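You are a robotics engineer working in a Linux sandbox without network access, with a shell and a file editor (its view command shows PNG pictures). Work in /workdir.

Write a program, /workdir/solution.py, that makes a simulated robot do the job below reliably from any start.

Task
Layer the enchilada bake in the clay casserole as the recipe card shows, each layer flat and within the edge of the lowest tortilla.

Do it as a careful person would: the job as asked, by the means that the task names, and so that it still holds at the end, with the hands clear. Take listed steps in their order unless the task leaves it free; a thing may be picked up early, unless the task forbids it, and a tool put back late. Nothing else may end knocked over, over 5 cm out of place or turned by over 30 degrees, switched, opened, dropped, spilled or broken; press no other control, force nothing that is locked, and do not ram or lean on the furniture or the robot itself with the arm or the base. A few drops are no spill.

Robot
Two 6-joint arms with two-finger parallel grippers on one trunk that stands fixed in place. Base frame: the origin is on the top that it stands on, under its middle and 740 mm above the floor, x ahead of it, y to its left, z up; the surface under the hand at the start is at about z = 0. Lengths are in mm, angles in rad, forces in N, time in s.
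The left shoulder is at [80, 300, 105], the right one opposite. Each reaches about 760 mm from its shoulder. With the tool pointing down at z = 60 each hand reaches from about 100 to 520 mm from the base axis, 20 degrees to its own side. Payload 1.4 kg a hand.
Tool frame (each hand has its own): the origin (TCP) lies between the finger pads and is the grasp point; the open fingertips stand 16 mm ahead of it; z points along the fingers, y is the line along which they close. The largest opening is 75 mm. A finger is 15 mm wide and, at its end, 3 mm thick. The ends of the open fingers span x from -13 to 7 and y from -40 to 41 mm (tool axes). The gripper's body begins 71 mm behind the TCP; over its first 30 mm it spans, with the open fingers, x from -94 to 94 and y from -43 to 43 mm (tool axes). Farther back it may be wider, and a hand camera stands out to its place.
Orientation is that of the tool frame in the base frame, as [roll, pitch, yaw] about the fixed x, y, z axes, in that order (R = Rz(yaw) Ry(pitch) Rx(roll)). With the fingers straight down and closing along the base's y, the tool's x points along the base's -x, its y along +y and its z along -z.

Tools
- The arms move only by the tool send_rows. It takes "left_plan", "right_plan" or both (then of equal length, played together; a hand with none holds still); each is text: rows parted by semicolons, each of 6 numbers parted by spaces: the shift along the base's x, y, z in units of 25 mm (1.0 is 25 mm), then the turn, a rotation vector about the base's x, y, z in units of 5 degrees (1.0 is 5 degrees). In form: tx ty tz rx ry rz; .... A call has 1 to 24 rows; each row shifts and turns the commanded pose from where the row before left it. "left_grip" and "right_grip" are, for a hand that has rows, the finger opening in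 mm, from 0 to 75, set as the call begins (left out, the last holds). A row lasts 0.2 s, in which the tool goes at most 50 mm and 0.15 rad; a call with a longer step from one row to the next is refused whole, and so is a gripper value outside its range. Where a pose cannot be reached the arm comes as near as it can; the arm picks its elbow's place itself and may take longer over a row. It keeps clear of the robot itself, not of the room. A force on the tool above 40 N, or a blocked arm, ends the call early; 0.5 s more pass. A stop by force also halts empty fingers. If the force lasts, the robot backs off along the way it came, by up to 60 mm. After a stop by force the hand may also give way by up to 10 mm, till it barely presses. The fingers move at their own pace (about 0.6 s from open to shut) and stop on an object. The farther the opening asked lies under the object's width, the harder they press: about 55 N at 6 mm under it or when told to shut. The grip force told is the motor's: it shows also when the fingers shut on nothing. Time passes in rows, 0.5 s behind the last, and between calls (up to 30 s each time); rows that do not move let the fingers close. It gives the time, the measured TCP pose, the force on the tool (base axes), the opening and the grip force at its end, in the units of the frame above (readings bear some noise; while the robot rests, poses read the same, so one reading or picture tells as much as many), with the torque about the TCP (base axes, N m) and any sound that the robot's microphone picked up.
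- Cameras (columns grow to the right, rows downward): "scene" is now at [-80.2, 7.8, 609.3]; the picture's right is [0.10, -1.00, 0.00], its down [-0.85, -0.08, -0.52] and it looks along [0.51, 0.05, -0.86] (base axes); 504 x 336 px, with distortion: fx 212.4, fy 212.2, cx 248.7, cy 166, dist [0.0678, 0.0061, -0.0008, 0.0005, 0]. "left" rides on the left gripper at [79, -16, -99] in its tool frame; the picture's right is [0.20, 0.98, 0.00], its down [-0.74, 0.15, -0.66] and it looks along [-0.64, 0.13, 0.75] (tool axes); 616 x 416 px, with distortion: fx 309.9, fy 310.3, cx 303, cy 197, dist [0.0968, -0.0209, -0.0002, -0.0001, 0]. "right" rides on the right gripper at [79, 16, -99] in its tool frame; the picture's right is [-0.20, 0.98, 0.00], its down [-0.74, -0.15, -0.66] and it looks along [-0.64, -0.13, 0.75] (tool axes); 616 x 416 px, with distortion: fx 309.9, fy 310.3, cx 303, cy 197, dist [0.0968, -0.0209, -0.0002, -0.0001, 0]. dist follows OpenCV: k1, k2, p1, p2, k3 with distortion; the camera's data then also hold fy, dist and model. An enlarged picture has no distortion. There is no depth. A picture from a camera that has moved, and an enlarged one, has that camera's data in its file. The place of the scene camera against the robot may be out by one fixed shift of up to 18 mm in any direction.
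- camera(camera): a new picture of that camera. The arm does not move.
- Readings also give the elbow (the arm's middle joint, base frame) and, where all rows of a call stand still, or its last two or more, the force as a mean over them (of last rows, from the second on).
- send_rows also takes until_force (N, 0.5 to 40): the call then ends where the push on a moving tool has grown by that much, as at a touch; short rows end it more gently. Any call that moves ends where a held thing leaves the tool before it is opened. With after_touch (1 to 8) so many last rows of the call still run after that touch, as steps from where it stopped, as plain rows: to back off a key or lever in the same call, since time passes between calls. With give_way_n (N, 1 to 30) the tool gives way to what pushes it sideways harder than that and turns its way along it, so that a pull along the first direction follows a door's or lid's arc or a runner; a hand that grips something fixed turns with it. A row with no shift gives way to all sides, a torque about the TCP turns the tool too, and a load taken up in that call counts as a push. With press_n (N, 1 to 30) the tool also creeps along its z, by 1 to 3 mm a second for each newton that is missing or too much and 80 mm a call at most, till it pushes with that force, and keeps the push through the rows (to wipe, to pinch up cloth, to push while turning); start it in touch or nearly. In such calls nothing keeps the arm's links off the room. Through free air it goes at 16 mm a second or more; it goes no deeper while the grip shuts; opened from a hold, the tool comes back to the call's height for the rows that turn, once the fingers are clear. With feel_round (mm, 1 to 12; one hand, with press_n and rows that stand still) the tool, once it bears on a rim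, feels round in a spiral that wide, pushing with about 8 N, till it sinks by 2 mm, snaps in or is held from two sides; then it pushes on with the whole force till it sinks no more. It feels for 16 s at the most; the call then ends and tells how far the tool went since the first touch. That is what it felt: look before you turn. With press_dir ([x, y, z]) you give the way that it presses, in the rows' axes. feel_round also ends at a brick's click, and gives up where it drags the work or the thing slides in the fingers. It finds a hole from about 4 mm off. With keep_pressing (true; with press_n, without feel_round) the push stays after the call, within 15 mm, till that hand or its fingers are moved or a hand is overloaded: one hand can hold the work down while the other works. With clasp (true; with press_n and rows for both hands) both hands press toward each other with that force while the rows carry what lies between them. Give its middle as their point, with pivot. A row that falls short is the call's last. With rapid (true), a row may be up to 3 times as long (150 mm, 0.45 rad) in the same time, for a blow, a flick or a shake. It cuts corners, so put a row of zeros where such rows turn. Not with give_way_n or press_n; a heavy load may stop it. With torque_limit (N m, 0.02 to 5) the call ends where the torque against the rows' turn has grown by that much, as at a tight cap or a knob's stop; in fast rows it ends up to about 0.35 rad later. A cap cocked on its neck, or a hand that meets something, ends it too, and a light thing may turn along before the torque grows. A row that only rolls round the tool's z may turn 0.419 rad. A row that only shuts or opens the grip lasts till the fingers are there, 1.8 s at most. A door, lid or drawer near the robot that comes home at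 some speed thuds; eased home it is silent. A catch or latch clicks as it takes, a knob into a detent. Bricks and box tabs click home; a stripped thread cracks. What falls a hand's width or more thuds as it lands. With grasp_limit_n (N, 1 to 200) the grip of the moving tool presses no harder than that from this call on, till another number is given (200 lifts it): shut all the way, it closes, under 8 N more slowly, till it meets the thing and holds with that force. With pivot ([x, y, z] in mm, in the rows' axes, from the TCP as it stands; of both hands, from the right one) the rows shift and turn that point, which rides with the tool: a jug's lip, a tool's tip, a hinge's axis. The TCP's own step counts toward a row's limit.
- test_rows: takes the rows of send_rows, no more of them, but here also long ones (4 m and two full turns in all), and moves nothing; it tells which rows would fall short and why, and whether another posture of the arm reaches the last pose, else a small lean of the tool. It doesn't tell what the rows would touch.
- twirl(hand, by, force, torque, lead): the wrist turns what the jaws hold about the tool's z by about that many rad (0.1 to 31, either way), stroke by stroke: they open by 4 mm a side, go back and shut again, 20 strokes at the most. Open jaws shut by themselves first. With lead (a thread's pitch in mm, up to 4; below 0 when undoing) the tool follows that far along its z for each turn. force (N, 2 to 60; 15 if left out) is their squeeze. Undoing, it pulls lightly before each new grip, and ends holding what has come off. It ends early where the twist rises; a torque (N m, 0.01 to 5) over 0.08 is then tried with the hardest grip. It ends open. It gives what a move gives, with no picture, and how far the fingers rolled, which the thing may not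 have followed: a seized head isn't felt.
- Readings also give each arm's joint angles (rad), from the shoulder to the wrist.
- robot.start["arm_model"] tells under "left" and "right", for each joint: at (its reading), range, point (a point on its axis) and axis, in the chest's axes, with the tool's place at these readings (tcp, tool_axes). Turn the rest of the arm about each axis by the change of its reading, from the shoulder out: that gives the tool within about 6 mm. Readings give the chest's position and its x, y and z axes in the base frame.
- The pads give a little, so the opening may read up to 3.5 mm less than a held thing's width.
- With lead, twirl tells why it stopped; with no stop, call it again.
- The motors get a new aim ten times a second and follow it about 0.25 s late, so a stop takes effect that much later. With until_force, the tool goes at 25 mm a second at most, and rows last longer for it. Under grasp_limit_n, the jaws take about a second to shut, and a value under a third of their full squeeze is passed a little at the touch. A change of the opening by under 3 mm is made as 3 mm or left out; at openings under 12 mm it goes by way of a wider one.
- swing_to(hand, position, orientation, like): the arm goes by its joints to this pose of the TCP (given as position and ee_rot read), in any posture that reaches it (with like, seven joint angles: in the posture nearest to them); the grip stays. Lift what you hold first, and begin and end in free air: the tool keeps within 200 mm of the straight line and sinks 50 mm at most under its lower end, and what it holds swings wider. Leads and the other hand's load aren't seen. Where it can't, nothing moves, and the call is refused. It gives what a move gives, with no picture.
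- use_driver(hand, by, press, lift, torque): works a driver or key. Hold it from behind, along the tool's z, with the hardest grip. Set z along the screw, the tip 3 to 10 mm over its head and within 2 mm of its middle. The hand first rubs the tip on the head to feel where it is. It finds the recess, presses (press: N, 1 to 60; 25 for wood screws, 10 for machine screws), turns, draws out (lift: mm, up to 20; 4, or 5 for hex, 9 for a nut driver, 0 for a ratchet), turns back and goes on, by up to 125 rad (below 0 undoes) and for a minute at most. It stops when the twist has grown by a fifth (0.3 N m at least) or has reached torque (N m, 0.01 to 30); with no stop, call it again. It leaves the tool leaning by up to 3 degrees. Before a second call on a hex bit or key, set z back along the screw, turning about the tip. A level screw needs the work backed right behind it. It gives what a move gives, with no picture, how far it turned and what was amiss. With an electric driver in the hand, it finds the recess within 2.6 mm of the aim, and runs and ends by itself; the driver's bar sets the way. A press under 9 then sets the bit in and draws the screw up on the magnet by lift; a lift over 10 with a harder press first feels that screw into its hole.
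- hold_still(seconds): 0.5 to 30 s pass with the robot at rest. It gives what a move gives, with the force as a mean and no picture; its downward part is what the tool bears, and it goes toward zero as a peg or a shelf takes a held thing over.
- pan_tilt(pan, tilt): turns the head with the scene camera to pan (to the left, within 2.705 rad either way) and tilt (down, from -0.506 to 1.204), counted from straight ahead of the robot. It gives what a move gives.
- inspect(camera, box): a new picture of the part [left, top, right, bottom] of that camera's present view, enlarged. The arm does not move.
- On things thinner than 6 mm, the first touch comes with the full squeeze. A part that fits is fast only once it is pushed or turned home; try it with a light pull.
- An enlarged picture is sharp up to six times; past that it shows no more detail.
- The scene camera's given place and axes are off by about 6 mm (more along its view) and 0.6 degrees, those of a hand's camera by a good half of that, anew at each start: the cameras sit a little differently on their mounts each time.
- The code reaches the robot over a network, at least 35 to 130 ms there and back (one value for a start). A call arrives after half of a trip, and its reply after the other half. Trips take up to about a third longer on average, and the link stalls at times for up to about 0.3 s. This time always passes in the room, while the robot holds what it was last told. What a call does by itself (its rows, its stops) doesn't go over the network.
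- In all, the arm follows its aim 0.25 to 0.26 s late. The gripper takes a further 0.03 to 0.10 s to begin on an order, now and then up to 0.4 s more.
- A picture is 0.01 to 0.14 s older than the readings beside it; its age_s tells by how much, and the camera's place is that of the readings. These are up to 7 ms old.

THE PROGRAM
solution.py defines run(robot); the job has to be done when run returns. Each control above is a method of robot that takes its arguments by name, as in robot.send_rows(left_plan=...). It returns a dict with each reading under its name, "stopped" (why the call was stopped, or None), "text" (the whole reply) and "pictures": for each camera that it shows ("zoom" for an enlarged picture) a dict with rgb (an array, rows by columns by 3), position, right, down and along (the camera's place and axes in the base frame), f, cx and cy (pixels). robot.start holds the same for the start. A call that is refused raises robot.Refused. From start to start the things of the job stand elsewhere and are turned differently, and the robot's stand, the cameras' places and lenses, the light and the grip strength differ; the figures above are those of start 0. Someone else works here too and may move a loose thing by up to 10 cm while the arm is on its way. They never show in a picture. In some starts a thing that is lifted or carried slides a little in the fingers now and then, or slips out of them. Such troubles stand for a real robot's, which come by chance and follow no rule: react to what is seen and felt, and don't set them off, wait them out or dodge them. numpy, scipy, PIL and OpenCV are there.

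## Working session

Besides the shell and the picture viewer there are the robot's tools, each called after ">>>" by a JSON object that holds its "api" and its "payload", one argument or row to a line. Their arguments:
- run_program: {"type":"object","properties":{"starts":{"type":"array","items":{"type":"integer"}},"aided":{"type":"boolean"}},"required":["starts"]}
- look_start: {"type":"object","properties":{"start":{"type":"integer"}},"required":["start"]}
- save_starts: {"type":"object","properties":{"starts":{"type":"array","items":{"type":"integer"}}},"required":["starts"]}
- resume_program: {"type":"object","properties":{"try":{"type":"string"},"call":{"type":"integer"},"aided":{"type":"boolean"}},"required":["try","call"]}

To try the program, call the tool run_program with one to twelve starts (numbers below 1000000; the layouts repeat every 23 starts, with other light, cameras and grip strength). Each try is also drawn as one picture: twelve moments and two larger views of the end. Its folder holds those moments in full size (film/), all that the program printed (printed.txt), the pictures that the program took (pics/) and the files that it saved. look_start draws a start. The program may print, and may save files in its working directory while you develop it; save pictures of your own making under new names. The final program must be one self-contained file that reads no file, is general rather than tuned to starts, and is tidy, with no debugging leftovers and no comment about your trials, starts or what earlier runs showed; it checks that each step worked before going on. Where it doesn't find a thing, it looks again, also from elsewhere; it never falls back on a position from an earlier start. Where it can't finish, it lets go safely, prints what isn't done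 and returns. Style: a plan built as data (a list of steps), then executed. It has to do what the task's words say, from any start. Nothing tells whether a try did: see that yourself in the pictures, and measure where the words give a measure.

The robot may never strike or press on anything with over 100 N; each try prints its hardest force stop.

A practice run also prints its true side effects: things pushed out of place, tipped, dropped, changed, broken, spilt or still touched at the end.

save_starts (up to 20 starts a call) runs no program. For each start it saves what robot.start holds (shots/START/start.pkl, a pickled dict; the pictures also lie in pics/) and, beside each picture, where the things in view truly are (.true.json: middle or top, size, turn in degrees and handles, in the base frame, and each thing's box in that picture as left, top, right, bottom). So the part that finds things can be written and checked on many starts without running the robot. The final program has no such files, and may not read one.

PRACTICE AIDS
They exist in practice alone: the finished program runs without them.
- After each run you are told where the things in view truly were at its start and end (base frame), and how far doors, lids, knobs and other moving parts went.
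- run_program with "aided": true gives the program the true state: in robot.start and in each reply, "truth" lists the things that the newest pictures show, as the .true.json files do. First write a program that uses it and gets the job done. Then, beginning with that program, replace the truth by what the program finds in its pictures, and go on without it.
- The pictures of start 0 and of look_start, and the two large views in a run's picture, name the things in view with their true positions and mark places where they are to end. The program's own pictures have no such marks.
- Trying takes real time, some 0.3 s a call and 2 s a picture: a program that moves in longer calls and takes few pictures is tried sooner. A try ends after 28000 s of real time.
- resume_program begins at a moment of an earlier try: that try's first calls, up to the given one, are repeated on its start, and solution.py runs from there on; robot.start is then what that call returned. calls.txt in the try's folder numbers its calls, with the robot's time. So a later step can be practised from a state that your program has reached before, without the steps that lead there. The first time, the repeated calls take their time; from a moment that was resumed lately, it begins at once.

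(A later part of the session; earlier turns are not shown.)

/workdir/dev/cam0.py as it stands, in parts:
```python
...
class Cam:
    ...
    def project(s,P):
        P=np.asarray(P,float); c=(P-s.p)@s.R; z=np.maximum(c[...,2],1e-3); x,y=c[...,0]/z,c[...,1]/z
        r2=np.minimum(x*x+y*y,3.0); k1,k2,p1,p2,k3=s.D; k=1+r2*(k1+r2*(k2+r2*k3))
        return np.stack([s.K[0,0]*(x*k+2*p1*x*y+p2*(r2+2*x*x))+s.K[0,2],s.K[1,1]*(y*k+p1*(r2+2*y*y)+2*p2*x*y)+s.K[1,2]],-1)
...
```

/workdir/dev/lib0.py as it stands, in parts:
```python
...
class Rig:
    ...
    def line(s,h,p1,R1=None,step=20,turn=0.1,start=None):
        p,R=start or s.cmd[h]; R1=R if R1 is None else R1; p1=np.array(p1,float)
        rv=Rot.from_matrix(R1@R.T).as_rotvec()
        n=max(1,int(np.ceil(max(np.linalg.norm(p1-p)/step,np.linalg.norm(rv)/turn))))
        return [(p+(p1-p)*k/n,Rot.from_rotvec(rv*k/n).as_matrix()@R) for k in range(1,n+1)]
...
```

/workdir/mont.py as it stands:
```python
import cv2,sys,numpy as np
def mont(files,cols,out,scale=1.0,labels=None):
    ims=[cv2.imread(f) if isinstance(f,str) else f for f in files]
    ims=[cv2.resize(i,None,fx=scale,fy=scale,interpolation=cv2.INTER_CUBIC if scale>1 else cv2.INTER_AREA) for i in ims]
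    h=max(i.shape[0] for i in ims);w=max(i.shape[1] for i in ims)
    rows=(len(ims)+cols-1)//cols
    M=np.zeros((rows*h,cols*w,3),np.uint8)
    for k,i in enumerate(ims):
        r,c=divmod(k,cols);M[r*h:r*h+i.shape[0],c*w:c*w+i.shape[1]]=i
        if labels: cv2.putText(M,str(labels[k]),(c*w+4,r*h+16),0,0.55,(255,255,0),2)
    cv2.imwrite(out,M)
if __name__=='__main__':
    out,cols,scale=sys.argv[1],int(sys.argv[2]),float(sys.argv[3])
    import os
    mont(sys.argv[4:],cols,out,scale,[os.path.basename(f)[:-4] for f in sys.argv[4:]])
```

>>> {"api": "run_program", "payload": {
  "starts": [13,4,11],
  "aided": true
}}

```text
start 13: the program ran to its end; ended at 115 s after 105 calls; force stops 0; side effects: none; picture: runs/009_start13/film.png
truly, at the start (base frame, mm): sauced tortilla middle [218.0, 320.0, 19.0], its own corners [[266.0, 271.0, 18.0], [267.0, 368.0, 19.0], [170.0, 370.0, 19.0], [169.0, 272.0, 19.0]], 100% lying open; sauced tortilla middle [220.0, 486.0, 19.0], its own corners [[287.0, 469.0, 19.0], [238.0, 552.0, 19.0], [153.0, 504.0, 19.0], [203.0, 419.0, 19.0]], 100% lying open; sauced tortilla middle [367.0, 401.0, 19.0], its own corners [[435.0, 421.0, 19.0], [348.0, 466.0, 19.0], [302.0, 382.0, 19.0], [387.0, 334.0, 19.0]], 100% lying open; cheese slice middle [265.0, -87.0, 19.0], its own corners [[301.0, -130.0, 19.0], [308.0, -52.0, 19.0], [229.0, -44.0, 19.0], [222.0, -123.0, 19.0]], 100% lying open; cheese slice middle [241.0, -350.0, 19.0], its own corners [[298.0, -353.0, 19.0], [243.0, -295.0, 19.0], [186.0, -348.0, 19.0], [239.0, -407.0, 19.0]], 100% lying open; mushroom slice middle [448.0, -404.0, 5.0], turned -105.0 degrees; mushroom slice middle [414.0, -147.0, 13.0], turned 170.0 degrees; mushroom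 slice middle [637.0, -171.0, 5.0], turned 121.0 degrees; onion slice middle [576.0, -398.0, 5.0], turned 33.0 degrees; onion slice middle [461.0, 37.0, 5.0], turned -143.0 degrees; onion slice middle [450.0, -275.0, 13.0], turned 152.0 degrees; jalapeno ring middle [505.0, -223.0, 13.0], turned 14.0 degrees; jalapeno ring middle [677.0, -282.0, 5.0], turned 18.0 degrees; jalapeno ring middle [529.0, -337.0, 13.0], turned -104.0 degrees; clay casserole middle [318.0, 118.0, 22.0], turned -90.0 degrees; filling board middle [471.0, -219.0, 4.0], turned -90.0 degrees
truly, at the end (base frame, mm): sauced tortilla middle [326.0, 116.0, 12.0], its own corners [[315.0, 183.0, 14.0], [259.0, 109.0, 12.0], [334.0, 48.0, 8.0], [394.0, 126.0, 8.0]], 100% lying open; sauced tortilla middle [300.0, 139.0, 13.0], its own corners [[266.0, 191.0, 29.0], [244.0, 100.0, 11.0], [339.0, 83.0, 10.0], [356.0, 180.0, 9.0]], 100% lying open; sauced tortilla middle [307.0, 122.0, 8.0], its own corners [[371.0, 96.0, 8.0], [332.0, 185.0, 8.0], [244.0, 148.0, 11.0], [280.0, 57.0, 8.0]], 100% lying open; cheese slice middle [265.0, -87.0, 19.0], its own corners [[301.0, -130.0, 19.0], [308.0, -52.0, 19.0], [229.0, -44.0, 19.0], [222.0, -123.0, 19.0]], 100% lying open; cheese slice middle [253.0, -219.0, 19.0], its own corners [[303.0, -243.0, 19.0], [277.0, -169.0, 19.0], [203.0, -194.0, 19.0], [228.0, -270.0, 19.0]], 100% lying open; cheese slice middle [241.0, -350.0, 19.0], its own corners [[298.0, -353.0, 19.0], [243.0, -295.0, 19.0], [186.0, -348.0, 19.0], [239.0, -407.0, 19.0]], 100% lying open; mushroom slice middle [448.0, -404.0, 5.0], turned -105.0 degrees; mushroom slice middle [414.0, -147.0, 13.0], turned 170.0 degrees; mushroom slice middle [637.0, -171.0, 5.0], turned 121.0 degrees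; onion slice middle [576.0, -398.0, 5.0], turned 33.0 degrees; onion slice middle [461.0, 37.0, 5.0], turned -143.0 degrees; onion slice middle [450.0, -275.0, 13.0], turned 152.0 degrees; jalapeno ring middle [505.0, -223.0, 13.0], turned 14.0 degrees; jalapeno ring middle [677.0, -282.0, 5.0], turned 18.0 degrees; jalapeno ring middle [529.0, -337.0, 13.0], turned -104.0 degrees; clay casserole middle [318.0, 118.0, 22.0], turned -90.0 degrees

start 4: the program ran to its end; ended at 111 s after 102 calls; force stops 0; side effects: none; picture: runs/009_start4/film.png
truly, at the start (base frame, mm): sauced tortilla middle [292.0, 360.0, 19.0], its own corners [[347.0, 319.0, 18.0], [333.0, 415.0, 19.0], [236.0, 402.0, 19.0], [250.0, 305.0, 19.0]], 100% lying open; sauced tortilla middle [269.0, 525.0, 19.0], its own corners [[337.0, 517.0, 19.0], [276.0, 592.0, 19.0], [200.0, 532.0, 19.0], [261.0, 455.0, 19.0]], 100% lying open; sauced tortilla middle [427.0, 463.0, 19.0], its own corners [[490.0, 493.0, 19.0], [398.0, 525.0, 19.0], [365.0, 434.0, 19.0], [456.0, 400.0, 19.0]], 100% lying open; cheese slice middle [237.0, -86.0, 19.0], its own corners [[275.0, -127.0, 19.0], [278.0, -48.0, 19.0], [199.0, -44.0, 19.0], [196.0, -124.0, 19.0]], 100% lying open; cheese slice middle [226.0, -350.0, 19.0], its own corners [[283.0, -349.0, 19.0], [225.0, -294.0, 19.0], [171.0, -350.0, 19.0], [226.0, -406.0, 19.0]], 100% lying open; mushroom slice middle [402.0, -103.0, 13.0], turned -39.0 degrees; mushroom slice middle [420.0, 67.0, 5.0], turned -170.0 degrees; mushroom slice middle [429.0, -192.0, 13.0], turned 125.0 degrees; onion slice middle [544.0, -323.0, 13.0], turned -137.0 degrees; onion slice middle [612.0, -166.0, 5.0], turned -122.0 degrees; jalapeno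 ring middle [416.0, -402.0, 5.0], turned -12.0 degrees; jalapeno ring middle [546.0, -383.0, 5.0], turned -127.0 degrees; clay casserole middle [276.0, 140.0, 22.0], turned -91.0 degrees; filling board middle [471.0, -219.0, 4.0], turned -90.0 degrees; square slatted rack middle [354.0, 453.0, 9.0], turned -82.0 degrees; long slatted rack middle [232.0, -218.0, 9.0], turned -92.0 degrees
truly, at the end (base frame, mm): sauced tortilla middle [250.0, 156.0, 19.0], its own corners [[232.0, 215.0, 36.0], [188.0, 136.0, 34.0], [267.0, 91.0, 12.0], [313.0, 178.0, 12.0]], 96% lying open; sauced tortilla middle [254.0, 158.0, 13.0], its own corners [[196.0, 180.0, 26.0], [225.0, 97.0, 10.0], [316.0, 131.0, 10.0], [280.0, 222.0, 13.0]], 100% lying open; sauced tortilla middle [260.0, 140.0, 8.0], its own corners [[326.0, 116.0, 8.0], [283.0, 204.0, 8.0], [196.0, 163.0, 8.0], [236.0, 74.0, 8.0]], 100% lying open; cheese slice middle [237.0, -86.0, 19.0], its own corners [[275.0, -127.0, 19.0], [278.0, -48.0, 19.0], [199.0, -44.0, 19.0], [196.0, -124.0, 19.0]], 100% lying open; cheese slice middle [231.0, -218.0, 19.0], its own corners [[283.0, -240.0, 19.0], [253.0, -167.0, 19.0], [180.0, -195.0, 19.0], [209.0, -270.0, 19.0]], 100% lying open; cheese slice middle [226.0, -350.0, 19.0], its own corners [[283.0, -349.0, 19.0], [225.0, -294.0, 19.0], [171.0, -350.0, 19.0], [226.0, -406.0, 19.0]], 100% lying open; mushroom slice middle [402.0, -103.0, 13.0], turned -39.0 degrees; mushroom slice middle [420.0, 67.0, 5.0], turned -170.0 degrees; mushroom slice middle [429.0, -192.0, 13.0], turned 125.0 degrees; onion slice middle [544.0, -323.0, 13.0], turned -137.0 degrees; onion slice middle [399.0, -2.0, 5.0], turned -20.0 degrees; onion slice middle [612.0, -166.0, 5.0], turned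 -122.0 degrees; jalapeno ring middle [416.0, -402.0, 5.0], turned -12.0 degrees; jalapeno ring middle [546.0, -383.0, 5.0], turned -127.0 degrees; clay casserole middle [276.0, 140.0, 22.0], turned -91.0 degrees; filling board middle [471.0, -219.0, 4.0], turned -90.0 degrees

start 11: the program ran to its end; ended at 109 s after 102 calls; force stops 0; side effects: none; picture: runs/009_start11/film.png
truly, at the start (base frame, mm): sauced tortilla middle [284.0, 378.0, 19.0], its own corners [[342.0, 341.0, 18.0], [321.0, 436.0, 19.0], [226.0, 416.0, 19.0], [247.0, 320.0, 19.0]], 100% lying open; sauced tortilla middle [248.0, 540.0, 19.0], its own corners [[317.0, 539.0, 19.0], [250.0, 609.0, 19.0], [179.0, 542.0, 19.0], [246.0, 471.0, 19.0]], 100% lying open; sauced tortilla middle [411.0, 491.0, 19.0], its own corners [[471.0, 526.0, 19.0], [377.0, 551.0, 19.0], [351.0, 458.0, 19.0], [445.0, 431.0, 19.0]], 100% lying open; cheese slice middle [238.0, -241.0, 19.0], its own corners [[293.0, -250.0, 19.0], [247.0, -186.0, 19.0], [183.0, -231.0, 19.0], [229.0, -296.0, 19.0]], 100% lying open; cheese slice middle [265.0, -370.0, 19.0], its own corners [[320.0, -355.0, 19.0], [251.0, -316.0, 19.0], [211.0, -384.0, 19.0], [279.0, -425.0, 19.0]], 100% lying open; mushroom slice middle [419.0, -55.0, 5.0], turned 179.0 degrees; mushroom slice middle [496.0, 27.0, 5.0], turned 101.0 degrees; onion slice middle [439.0, -298.0, 13.0], turned 144.0 degrees; onion slice middle [572.0, -278.0, 9.0], turned -149.0 degrees; onion slice middle [472.0, -400.0, 5.0], turned -111.0 degrees; jalapeno ring middle [486.0, 201.0, 5.0], turned 80.0 degrees; jalapeno ring middle [398.0, -160.0, 13.0], turned -125.0 degrees; jalapeno ring middle [546.0, -372.0, 5.0], turned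 144.0 degrees; clay casserole middle [316.0, 133.0, 22.0], turned -85.0 degrees; filling board middle [471.0, -219.0, 4.0], turned -90.0 degrees; long slatted rack middle [238.0, -240.0, 9.0], turned -78.0 degrees
truly, at the end (base frame, mm): sauced tortilla middle [311.0, 123.0, 13.0], its own corners [[297.0, 186.0, 25.0], [246.0, 114.0, 18.0], [322.0, 55.0, 8.0], [377.0, 136.0, 8.0]], 100% lying open; sauced tortilla middle [285.0, 134.0, 14.0], its own corners [[267.0, 193.0, 25.0], [229.0, 112.0, 34.0], [306.0, 69.0, 8.0], [349.0, 157.0, 8.0]], 98% lying open; sauced tortilla middle [409.0, 496.0, 19.0], its own corners [[469.0, 533.0, 19.0], [373.0, 554.0, 19.0], [351.0, 462.0, 21.0], [445.0, 437.0, 19.0]], 100% lying open; cheese slice middle [212.0, -111.0, 19.0], its own corners [[258.0, -142.0, 19.0], [242.0, -65.0, 19.0], [165.0, -80.0, 19.0], [181.0, -158.0, 19.0]], 100% lying open; cheese slice middle [238.0, -241.0, 19.0], its own corners [[293.0, -250.0, 19.0], [247.0, -186.0, 19.0], [183.0, -231.0, 19.0], [229.0, -296.0, 19.0]], 100% lying open; cheese slice middle [265.0, -370.0, 19.0], its own corners [[320.0, -355.0, 19.0], [251.0, -316.0, 19.0], [211.0, -384.0, 19.0], [279.0, -425.0, 19.0]], 100% lying open; mushroom slice middle [419.0, -55.0, 5.0], turned 179.0 degrees; mushroom slice middle [496.0, 27.0, 5.0], turned 101.0 degrees; mushroom slice middle [635.0, -165.0, 5.0], turned -80.0 degrees; onion slice middle [439.0, -298.0, 13.0], turned 144.0 degrees; onion slice middle [572.0, -278.0, 9.0], turned -149.0 degrees; onion slice middle [472.0, -400.0, 5.0], turned -111.0 degrees; jalapeno ring middle [486.0, 201.0, 5.0], turned 80.0 degrees; jalapeno ring middle [398.0, -160.0, 13.0], turned -125.0 degrees; jalapeno ring middle [546.0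, -372.0, 5.0], turned 144.0 degrees; clay casserole middle [316.0, 133.0, 22.0], turned -85.0 degrees
```

```bash
cd /workdir; cut -c1-150 runs/009_start13/dbg.txt | head -48; grep -h "grasp\|stop\|!!\|margin\|^shut" runs/009_start{4,11}/dbg.txt | cut -c1-130; python3 mont.py tmp/m0.png 5 0.75 $(ls runs/009_start13/pics/*zoom.png | head -20)
```

```text
grasp 0 45 -1 0.14984843462297892 [-0.6 -0.5  2.9 -0.1  1.4  1.2]
pre t 12.5 p [291.9 394.5  43.2] p-cmd [1.  1.3 2. ] rot-cmd [ 0.1  0.1 -0.2] F [-0.8, 1.9, 1.4] w 32.0 0.1
in t 15.1 p [310.3 395.3  27.5] p-cmd [2.7 3.1 4.4] rot-cmd [ 0.4 -0.3 -0. ] F [-1.7, 1.7, 4.0] w 32.0 0.1
[1.3 0.9 0.8]
shut t 16.6 p [309.3 394.7  25.6] p-cmd [1.7 2.5 2.5] rot-cmd [ 0.3 -0.2 -0.1] F [-0.3, 1.7, 2.1] w 1.6 50.1
up t 19.0 p [335.6 392.7  89.4] p-cmd [-2.   0.9 -3.7] rot-cmd [-0.2  0.3 -0.3] F [-4.3, 0.6, -3.8] w 1.6 50.5
up t 21.4 p [367.  393.2 160.2] p-cmd [-0.6  1.7 -2.9] rot-cmd [-0.3  0.3 -0.3] F [-2.5, 0.1, -3.4] w 1.6 49.9
    tort c [380.0, 397.0, 105.0] top 166.0 open 0.2 z [38.0, 119.0, 165.0, 91.0]
over t 24.0 p [332.2  99.4 196.7] p-cmd [-0.3  1.2 -0.9] rot-cmd [-0.6  0.2 -0.1] F [-1.9, 4.7, -4.4] w 1.6 50.0
    tort c [341.0, 95.0, 137.0] top 203.0 open 0.24 z [70.0, 153.0, 199.0, 119.0]
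    tort c [347.0, 90.0, 95.0] top 161.0 open 0.26 z [28.0, 111.0, 157.0, 78.0]
    tort c [309.0, 120.0, 28.0] top 81.0 open 0.73 z [8.0, 33.0, 79.0, 10.0]
low t 32.0 p [267.  146.1  37.1] p-cmd [2.3 0.1 2.5] rot-cmd [-0.4  0.4 -0. ] F [2.6, -1.1, 1.9] w 1.6 49.6
    tort c [308.0, 121.0, 13.0] top 43.0 open 1.0 z [8.0, 11.0, 39.0, 8.0]
target [318. 118.  22.] u [ 81.7 -57.6   0. ]
    tort c [218.0, 320.0, 19.0] top 19.0 open 1.0 z [18.0, 19.0, 19.0, 19.0]
    tort c [221.0, 486.0, 19.0] top 19.0 open 1.0 z [19.0, 19.0, 19.0, 19.0]
    tort c [307.0, 122.0, 8.0] top 11.0 open 1.0 z [8.0, 8.0, 11.0, 8.0]
grasp 1 57 1 0.07675298568985278 [-0.5  0.5  1.7  1.3  2.1  1.1]
pre t 43.9 p [288.7 482.2  42.4] p-cmd [ 3.7 -1.4 -3.6] rot-cmd [-0.6  0.4  0.4] F [3.1, 0.8, -0.3] w 31.6 0.0
in t 46.5 p [277.6 482.8  27.9] p-cmd [ 7.1 -1.2  6.1] rot-cmd [-0.2 -0.5 -0. ] F [5.7, 0.0, 6.2] w 31.6 0.1
[ 1.3 -0.   3.7]
shut t 48.0 p [274.7 482.6  25.7] p-cmd [ 4.2 -1.4  3.9] rot-cmd [-0.3 -0.1 -0.3] F [2.7, -0.7, 1.7] w 1.6 50.0
up t 50.4 p [242.7 484.7  92.1] p-cmd [2.2 0.3 0.3] rot-cmd [0.  0.7 0. ] F [6.0, 2.6, 2.4] w 1.6 50.0
up t 52.9 p [209.2 482.4 159.1] p-cmd [-1.3 -2.3 -2.7] rot-cmd [-0.5  1.3 -0. ] F [2.2, 1.4, 0.3] w 1.6 50.0
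    tort c [205.0, 491.0, 95.0] top 163.0 open 0.1 z [157.0, 116.0, 29.0, 75.0]
over t 60.3 p [339.6 115.9 195.9] p-cmd [-1.9  5.  -1.7] rot-cmd [0.7 1.  1.2] F [2.1, 0.7, 0.8] w 1.6 50.0
    tort c [339.0, 113.0, 133.0] top 200.0 open 0.21 z [193.0, 152.0, 68.0, 111.0]
    tort c [347.0, 107.0, 89.0] top 156.0 open 0.25 z [149.0, 108.0, 24.0, 66.0]
    tort c [309.0, 132.0, 28.0] top 79.0 open 0.71 z [72.0, 33.0, 10.0, 12.0]
low t 68.4 p [274.7 160.3  40.9] p-cmd [1.  1.5 4.3] rot-cmd [0.4 0.2 0.8] F [1.8, -1.7, 0.8] w 1.6 50.2
    tort c [302.0, 137.0, 15.0] top 45.0 open 0.92 z [37.0, 13.0, 10.0, 10.0]
target [318. 118.  22.] u [ 81.7 -57.6   0. ]
    tort c [218.0, 320.0, 19.0] top 19.0 open 1.0 z [18.0, 19.0, 19.0, 19.0]
    tort c [300.0, 139.0, 13.0] top 32.0 open 1.0 z [28.0, 11.0, 10.0, 9.0]
    tort c [307.0, 122.0, 8.0] top 11.0 open 1.0 z [8.0, 8.0, 11.0, 8.0]
grasp 2 66 1 0.09612885100725 [0.  0.3 2.  1.3 1.9 1.6]
pre t 84.7 p [282.2 308.   42.3] p-cmd [ 1.5 -2.3  3.2] rot-cmd [-0.3 -0.1  0.2] F [0.7, 0.3, 0.1] w 31.6 0.0
in t 87.4 p [274.7 308.3  25.3] p-cmd [ 5.1 -2.  11.4] rot-cmd [-0.3 -0.2  0.2] F [5.9, -0.4, 7.6] w 31.6 0.0
[1.3 0.2 3.2]
shut t 89.0 p [269.5 307.8  23.1] p-cmd [-0.1 -2.5  9.2] rot-cmd [-0.3  0.5  0.2] F [1.5, -1.2, 2.2] w 2.4 50.0
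up t 91.4 p [240.8 309.6  84.6] p-cmd [ 1.2 -1.1  0.7] rot-cmd [-0.2  0.5  0.2] F [0.5, -1.1, -1.2] w 2.0 49.6
  margin -0.038451149329623346
  !! left hand out of reach, approached as far as the arm can row 7 (row 7: joint 4 at its end (1 is at the shoulder); short by 11.0 mm and 0.017 rad)
up t 93.6 p [216.4 310.4 134.3] p-cmd [  6.8  -0.6 -19.6] rot-cmd [-0.   4.  -0.1] F [-1.3, -1.4, -2.4] w 2.0 50.0
    tort c [202.0, 322.0, 78.0] top 135.0 open 0.36 z [123.0, 122.0, 31.0, 31.0]
over t 101.0 p [346.4 115.6 177.2] p-cmd [  4.9   4.7 -20.4] rot-cmd [-0.8 -1.4  1.1] F [-2.4, 3.1, -1.7] w 1.8 50.3
    tort c [346.0, 107.0, 116.0] top 178.0 open 0.24 z [165.0, 158.0, 67.0, 69.0]
grasp 0 45 -1 0.3613746949834211 [-0.6 -0.2  2.7 -0.2  1.6  1.3]
shut t 11.2 p [367.  446.8  26.8] p-cmd [-2.2 -0.3 -1.6] rot-cmd [0.1 0.3 0.1] F [-2.4, 0.7, 0.7] w 1.4 58.4
grasp 1 69 1 0.10511704655407095 [-0.6  0.6  1.5  1.3  2.   1.1]
shut t 44.4 p [324.8 529.3  25.2] p-cmd [ 0.8 -3.3 -0.9] rot-cmd [-0.7  0.4  0.2] F [5.4, 0.5, -0.2] w 2.0 57.9
grasp 2 72 1 0.08172400595233631 [-0.2  0.4  1.7  1.3  1.9  1.6]
shut t 85.2 p [349.6 358.7  22.8] p-cmd [3.7 2.3 4.7] rot-cmd [ 0.2 -0.1 -0.3] F [3.3, -0.9, 1.9] w 1.7 58.4
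grasp 0 45 -1 0.36590134492614945 [-0.6 -0.1  2.7 -0.2  1.6  1.3]
shut t 11.6 p [359.6 471.1  23.5] p-cmd [-2.7 -1.8 -0.4] rot-cmd [ 0.1 -0.  -0.3] F [-2.9, -1.4, -0.4] w 0.0 43.6
grasp 1 66 1 0.07798885158813129 [-0.7  0.6  1.5  1.3  2.   1.1]
shut t 44.0 p [297.9 545.9  23.4] p-cmd [ 7.1 -5.5 17.2] rot-cmd [ 0.1 -1.2 -0.7] F [3.5, -1.7, 7.5] w 2.8 56.9
grasp 2 72 1 0.12019919197526252 [-0.2  0.4  1.8  1.3  1.9  1.6]
shut t 84.4 p [335.7 380.1  21.3] p-cmd [ 0.1  1.5 14. ] rot-cmd [ 0.7 -1.1 -0.4] F [1.7, 2.0, 6.8] w 2.5 56.9
```

View /workdir/tmp/m0.png

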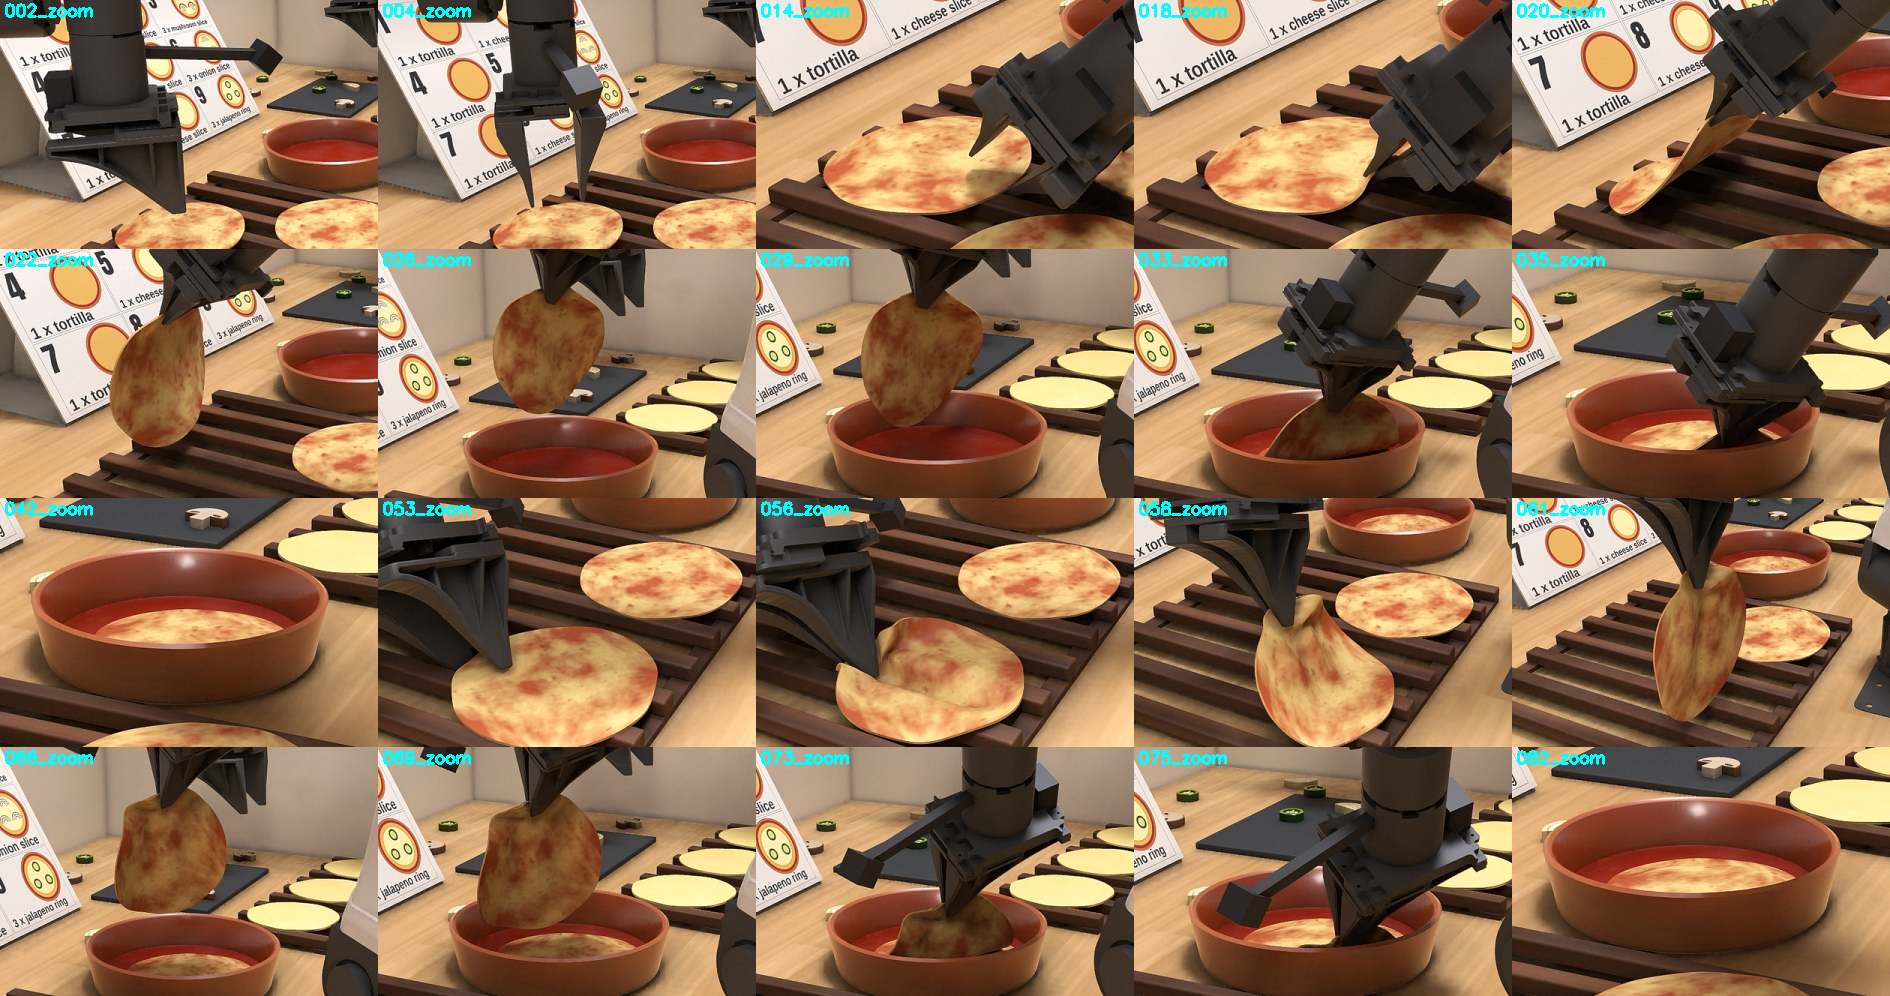

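```bash
cd /workdir; python3 mont.py tmp/m0.png 4 0.75 $(ls runs/009_start13/pics/*left.png | sed -n '2,13p') $(ls runs/009_start11/pics/*left.png | sed -n '2,3p;18,19p'); python3 - <<'E'
import sys,pickle; sys.path.insert(0,'/workdir/dev');sys.path.insert(0,'/workdir')
import numpy as np,cv2
from cam0 import *; from mont import mont
L=[e for e in pickle.load(open('runs/009_start13/log.pkl','rb')) if e['tag']=='finger']
ims=[]
for k,e in enumerate(L):
    c=Cam(e['pic']);p,R=e['read']
    a=np.arange(-130,130,0.4);z=np.arange(-190,40,0.4);A,Z=np.meshgrid(a,z)
    P=p+A[...,None]*R[:,k]+Z[...,None]*R[:,2]
    if k==0: P=P+20*R[:,1]*np.sign((c.p-p)@R[:,1])
    uv=c.project(P).astype(np.float32);im=cv2.remap(c.img,uv[...,0],uv[...,1],cv2.INTER_CUBIC)[...,::-1]
    im=(255*(im/255.)**0.6).astype(np.uint8).copy()
    for t in range(-120,130,20): cv2.line(im,(int((t+130)/.4),0),(int((t+130)/.4),600),(255,0,0) if t else (0,0,255),1)
    for t in range(-180,40,20): cv2.line(im,(0,int((t+190)/.4)),(700,int((t+190)/.4)),(255,0,0) if t else (0,0,255),1)
    ims.append(im)
mont(ims,2,'tmp/m1.png')
E
```

```text
(no output)
```

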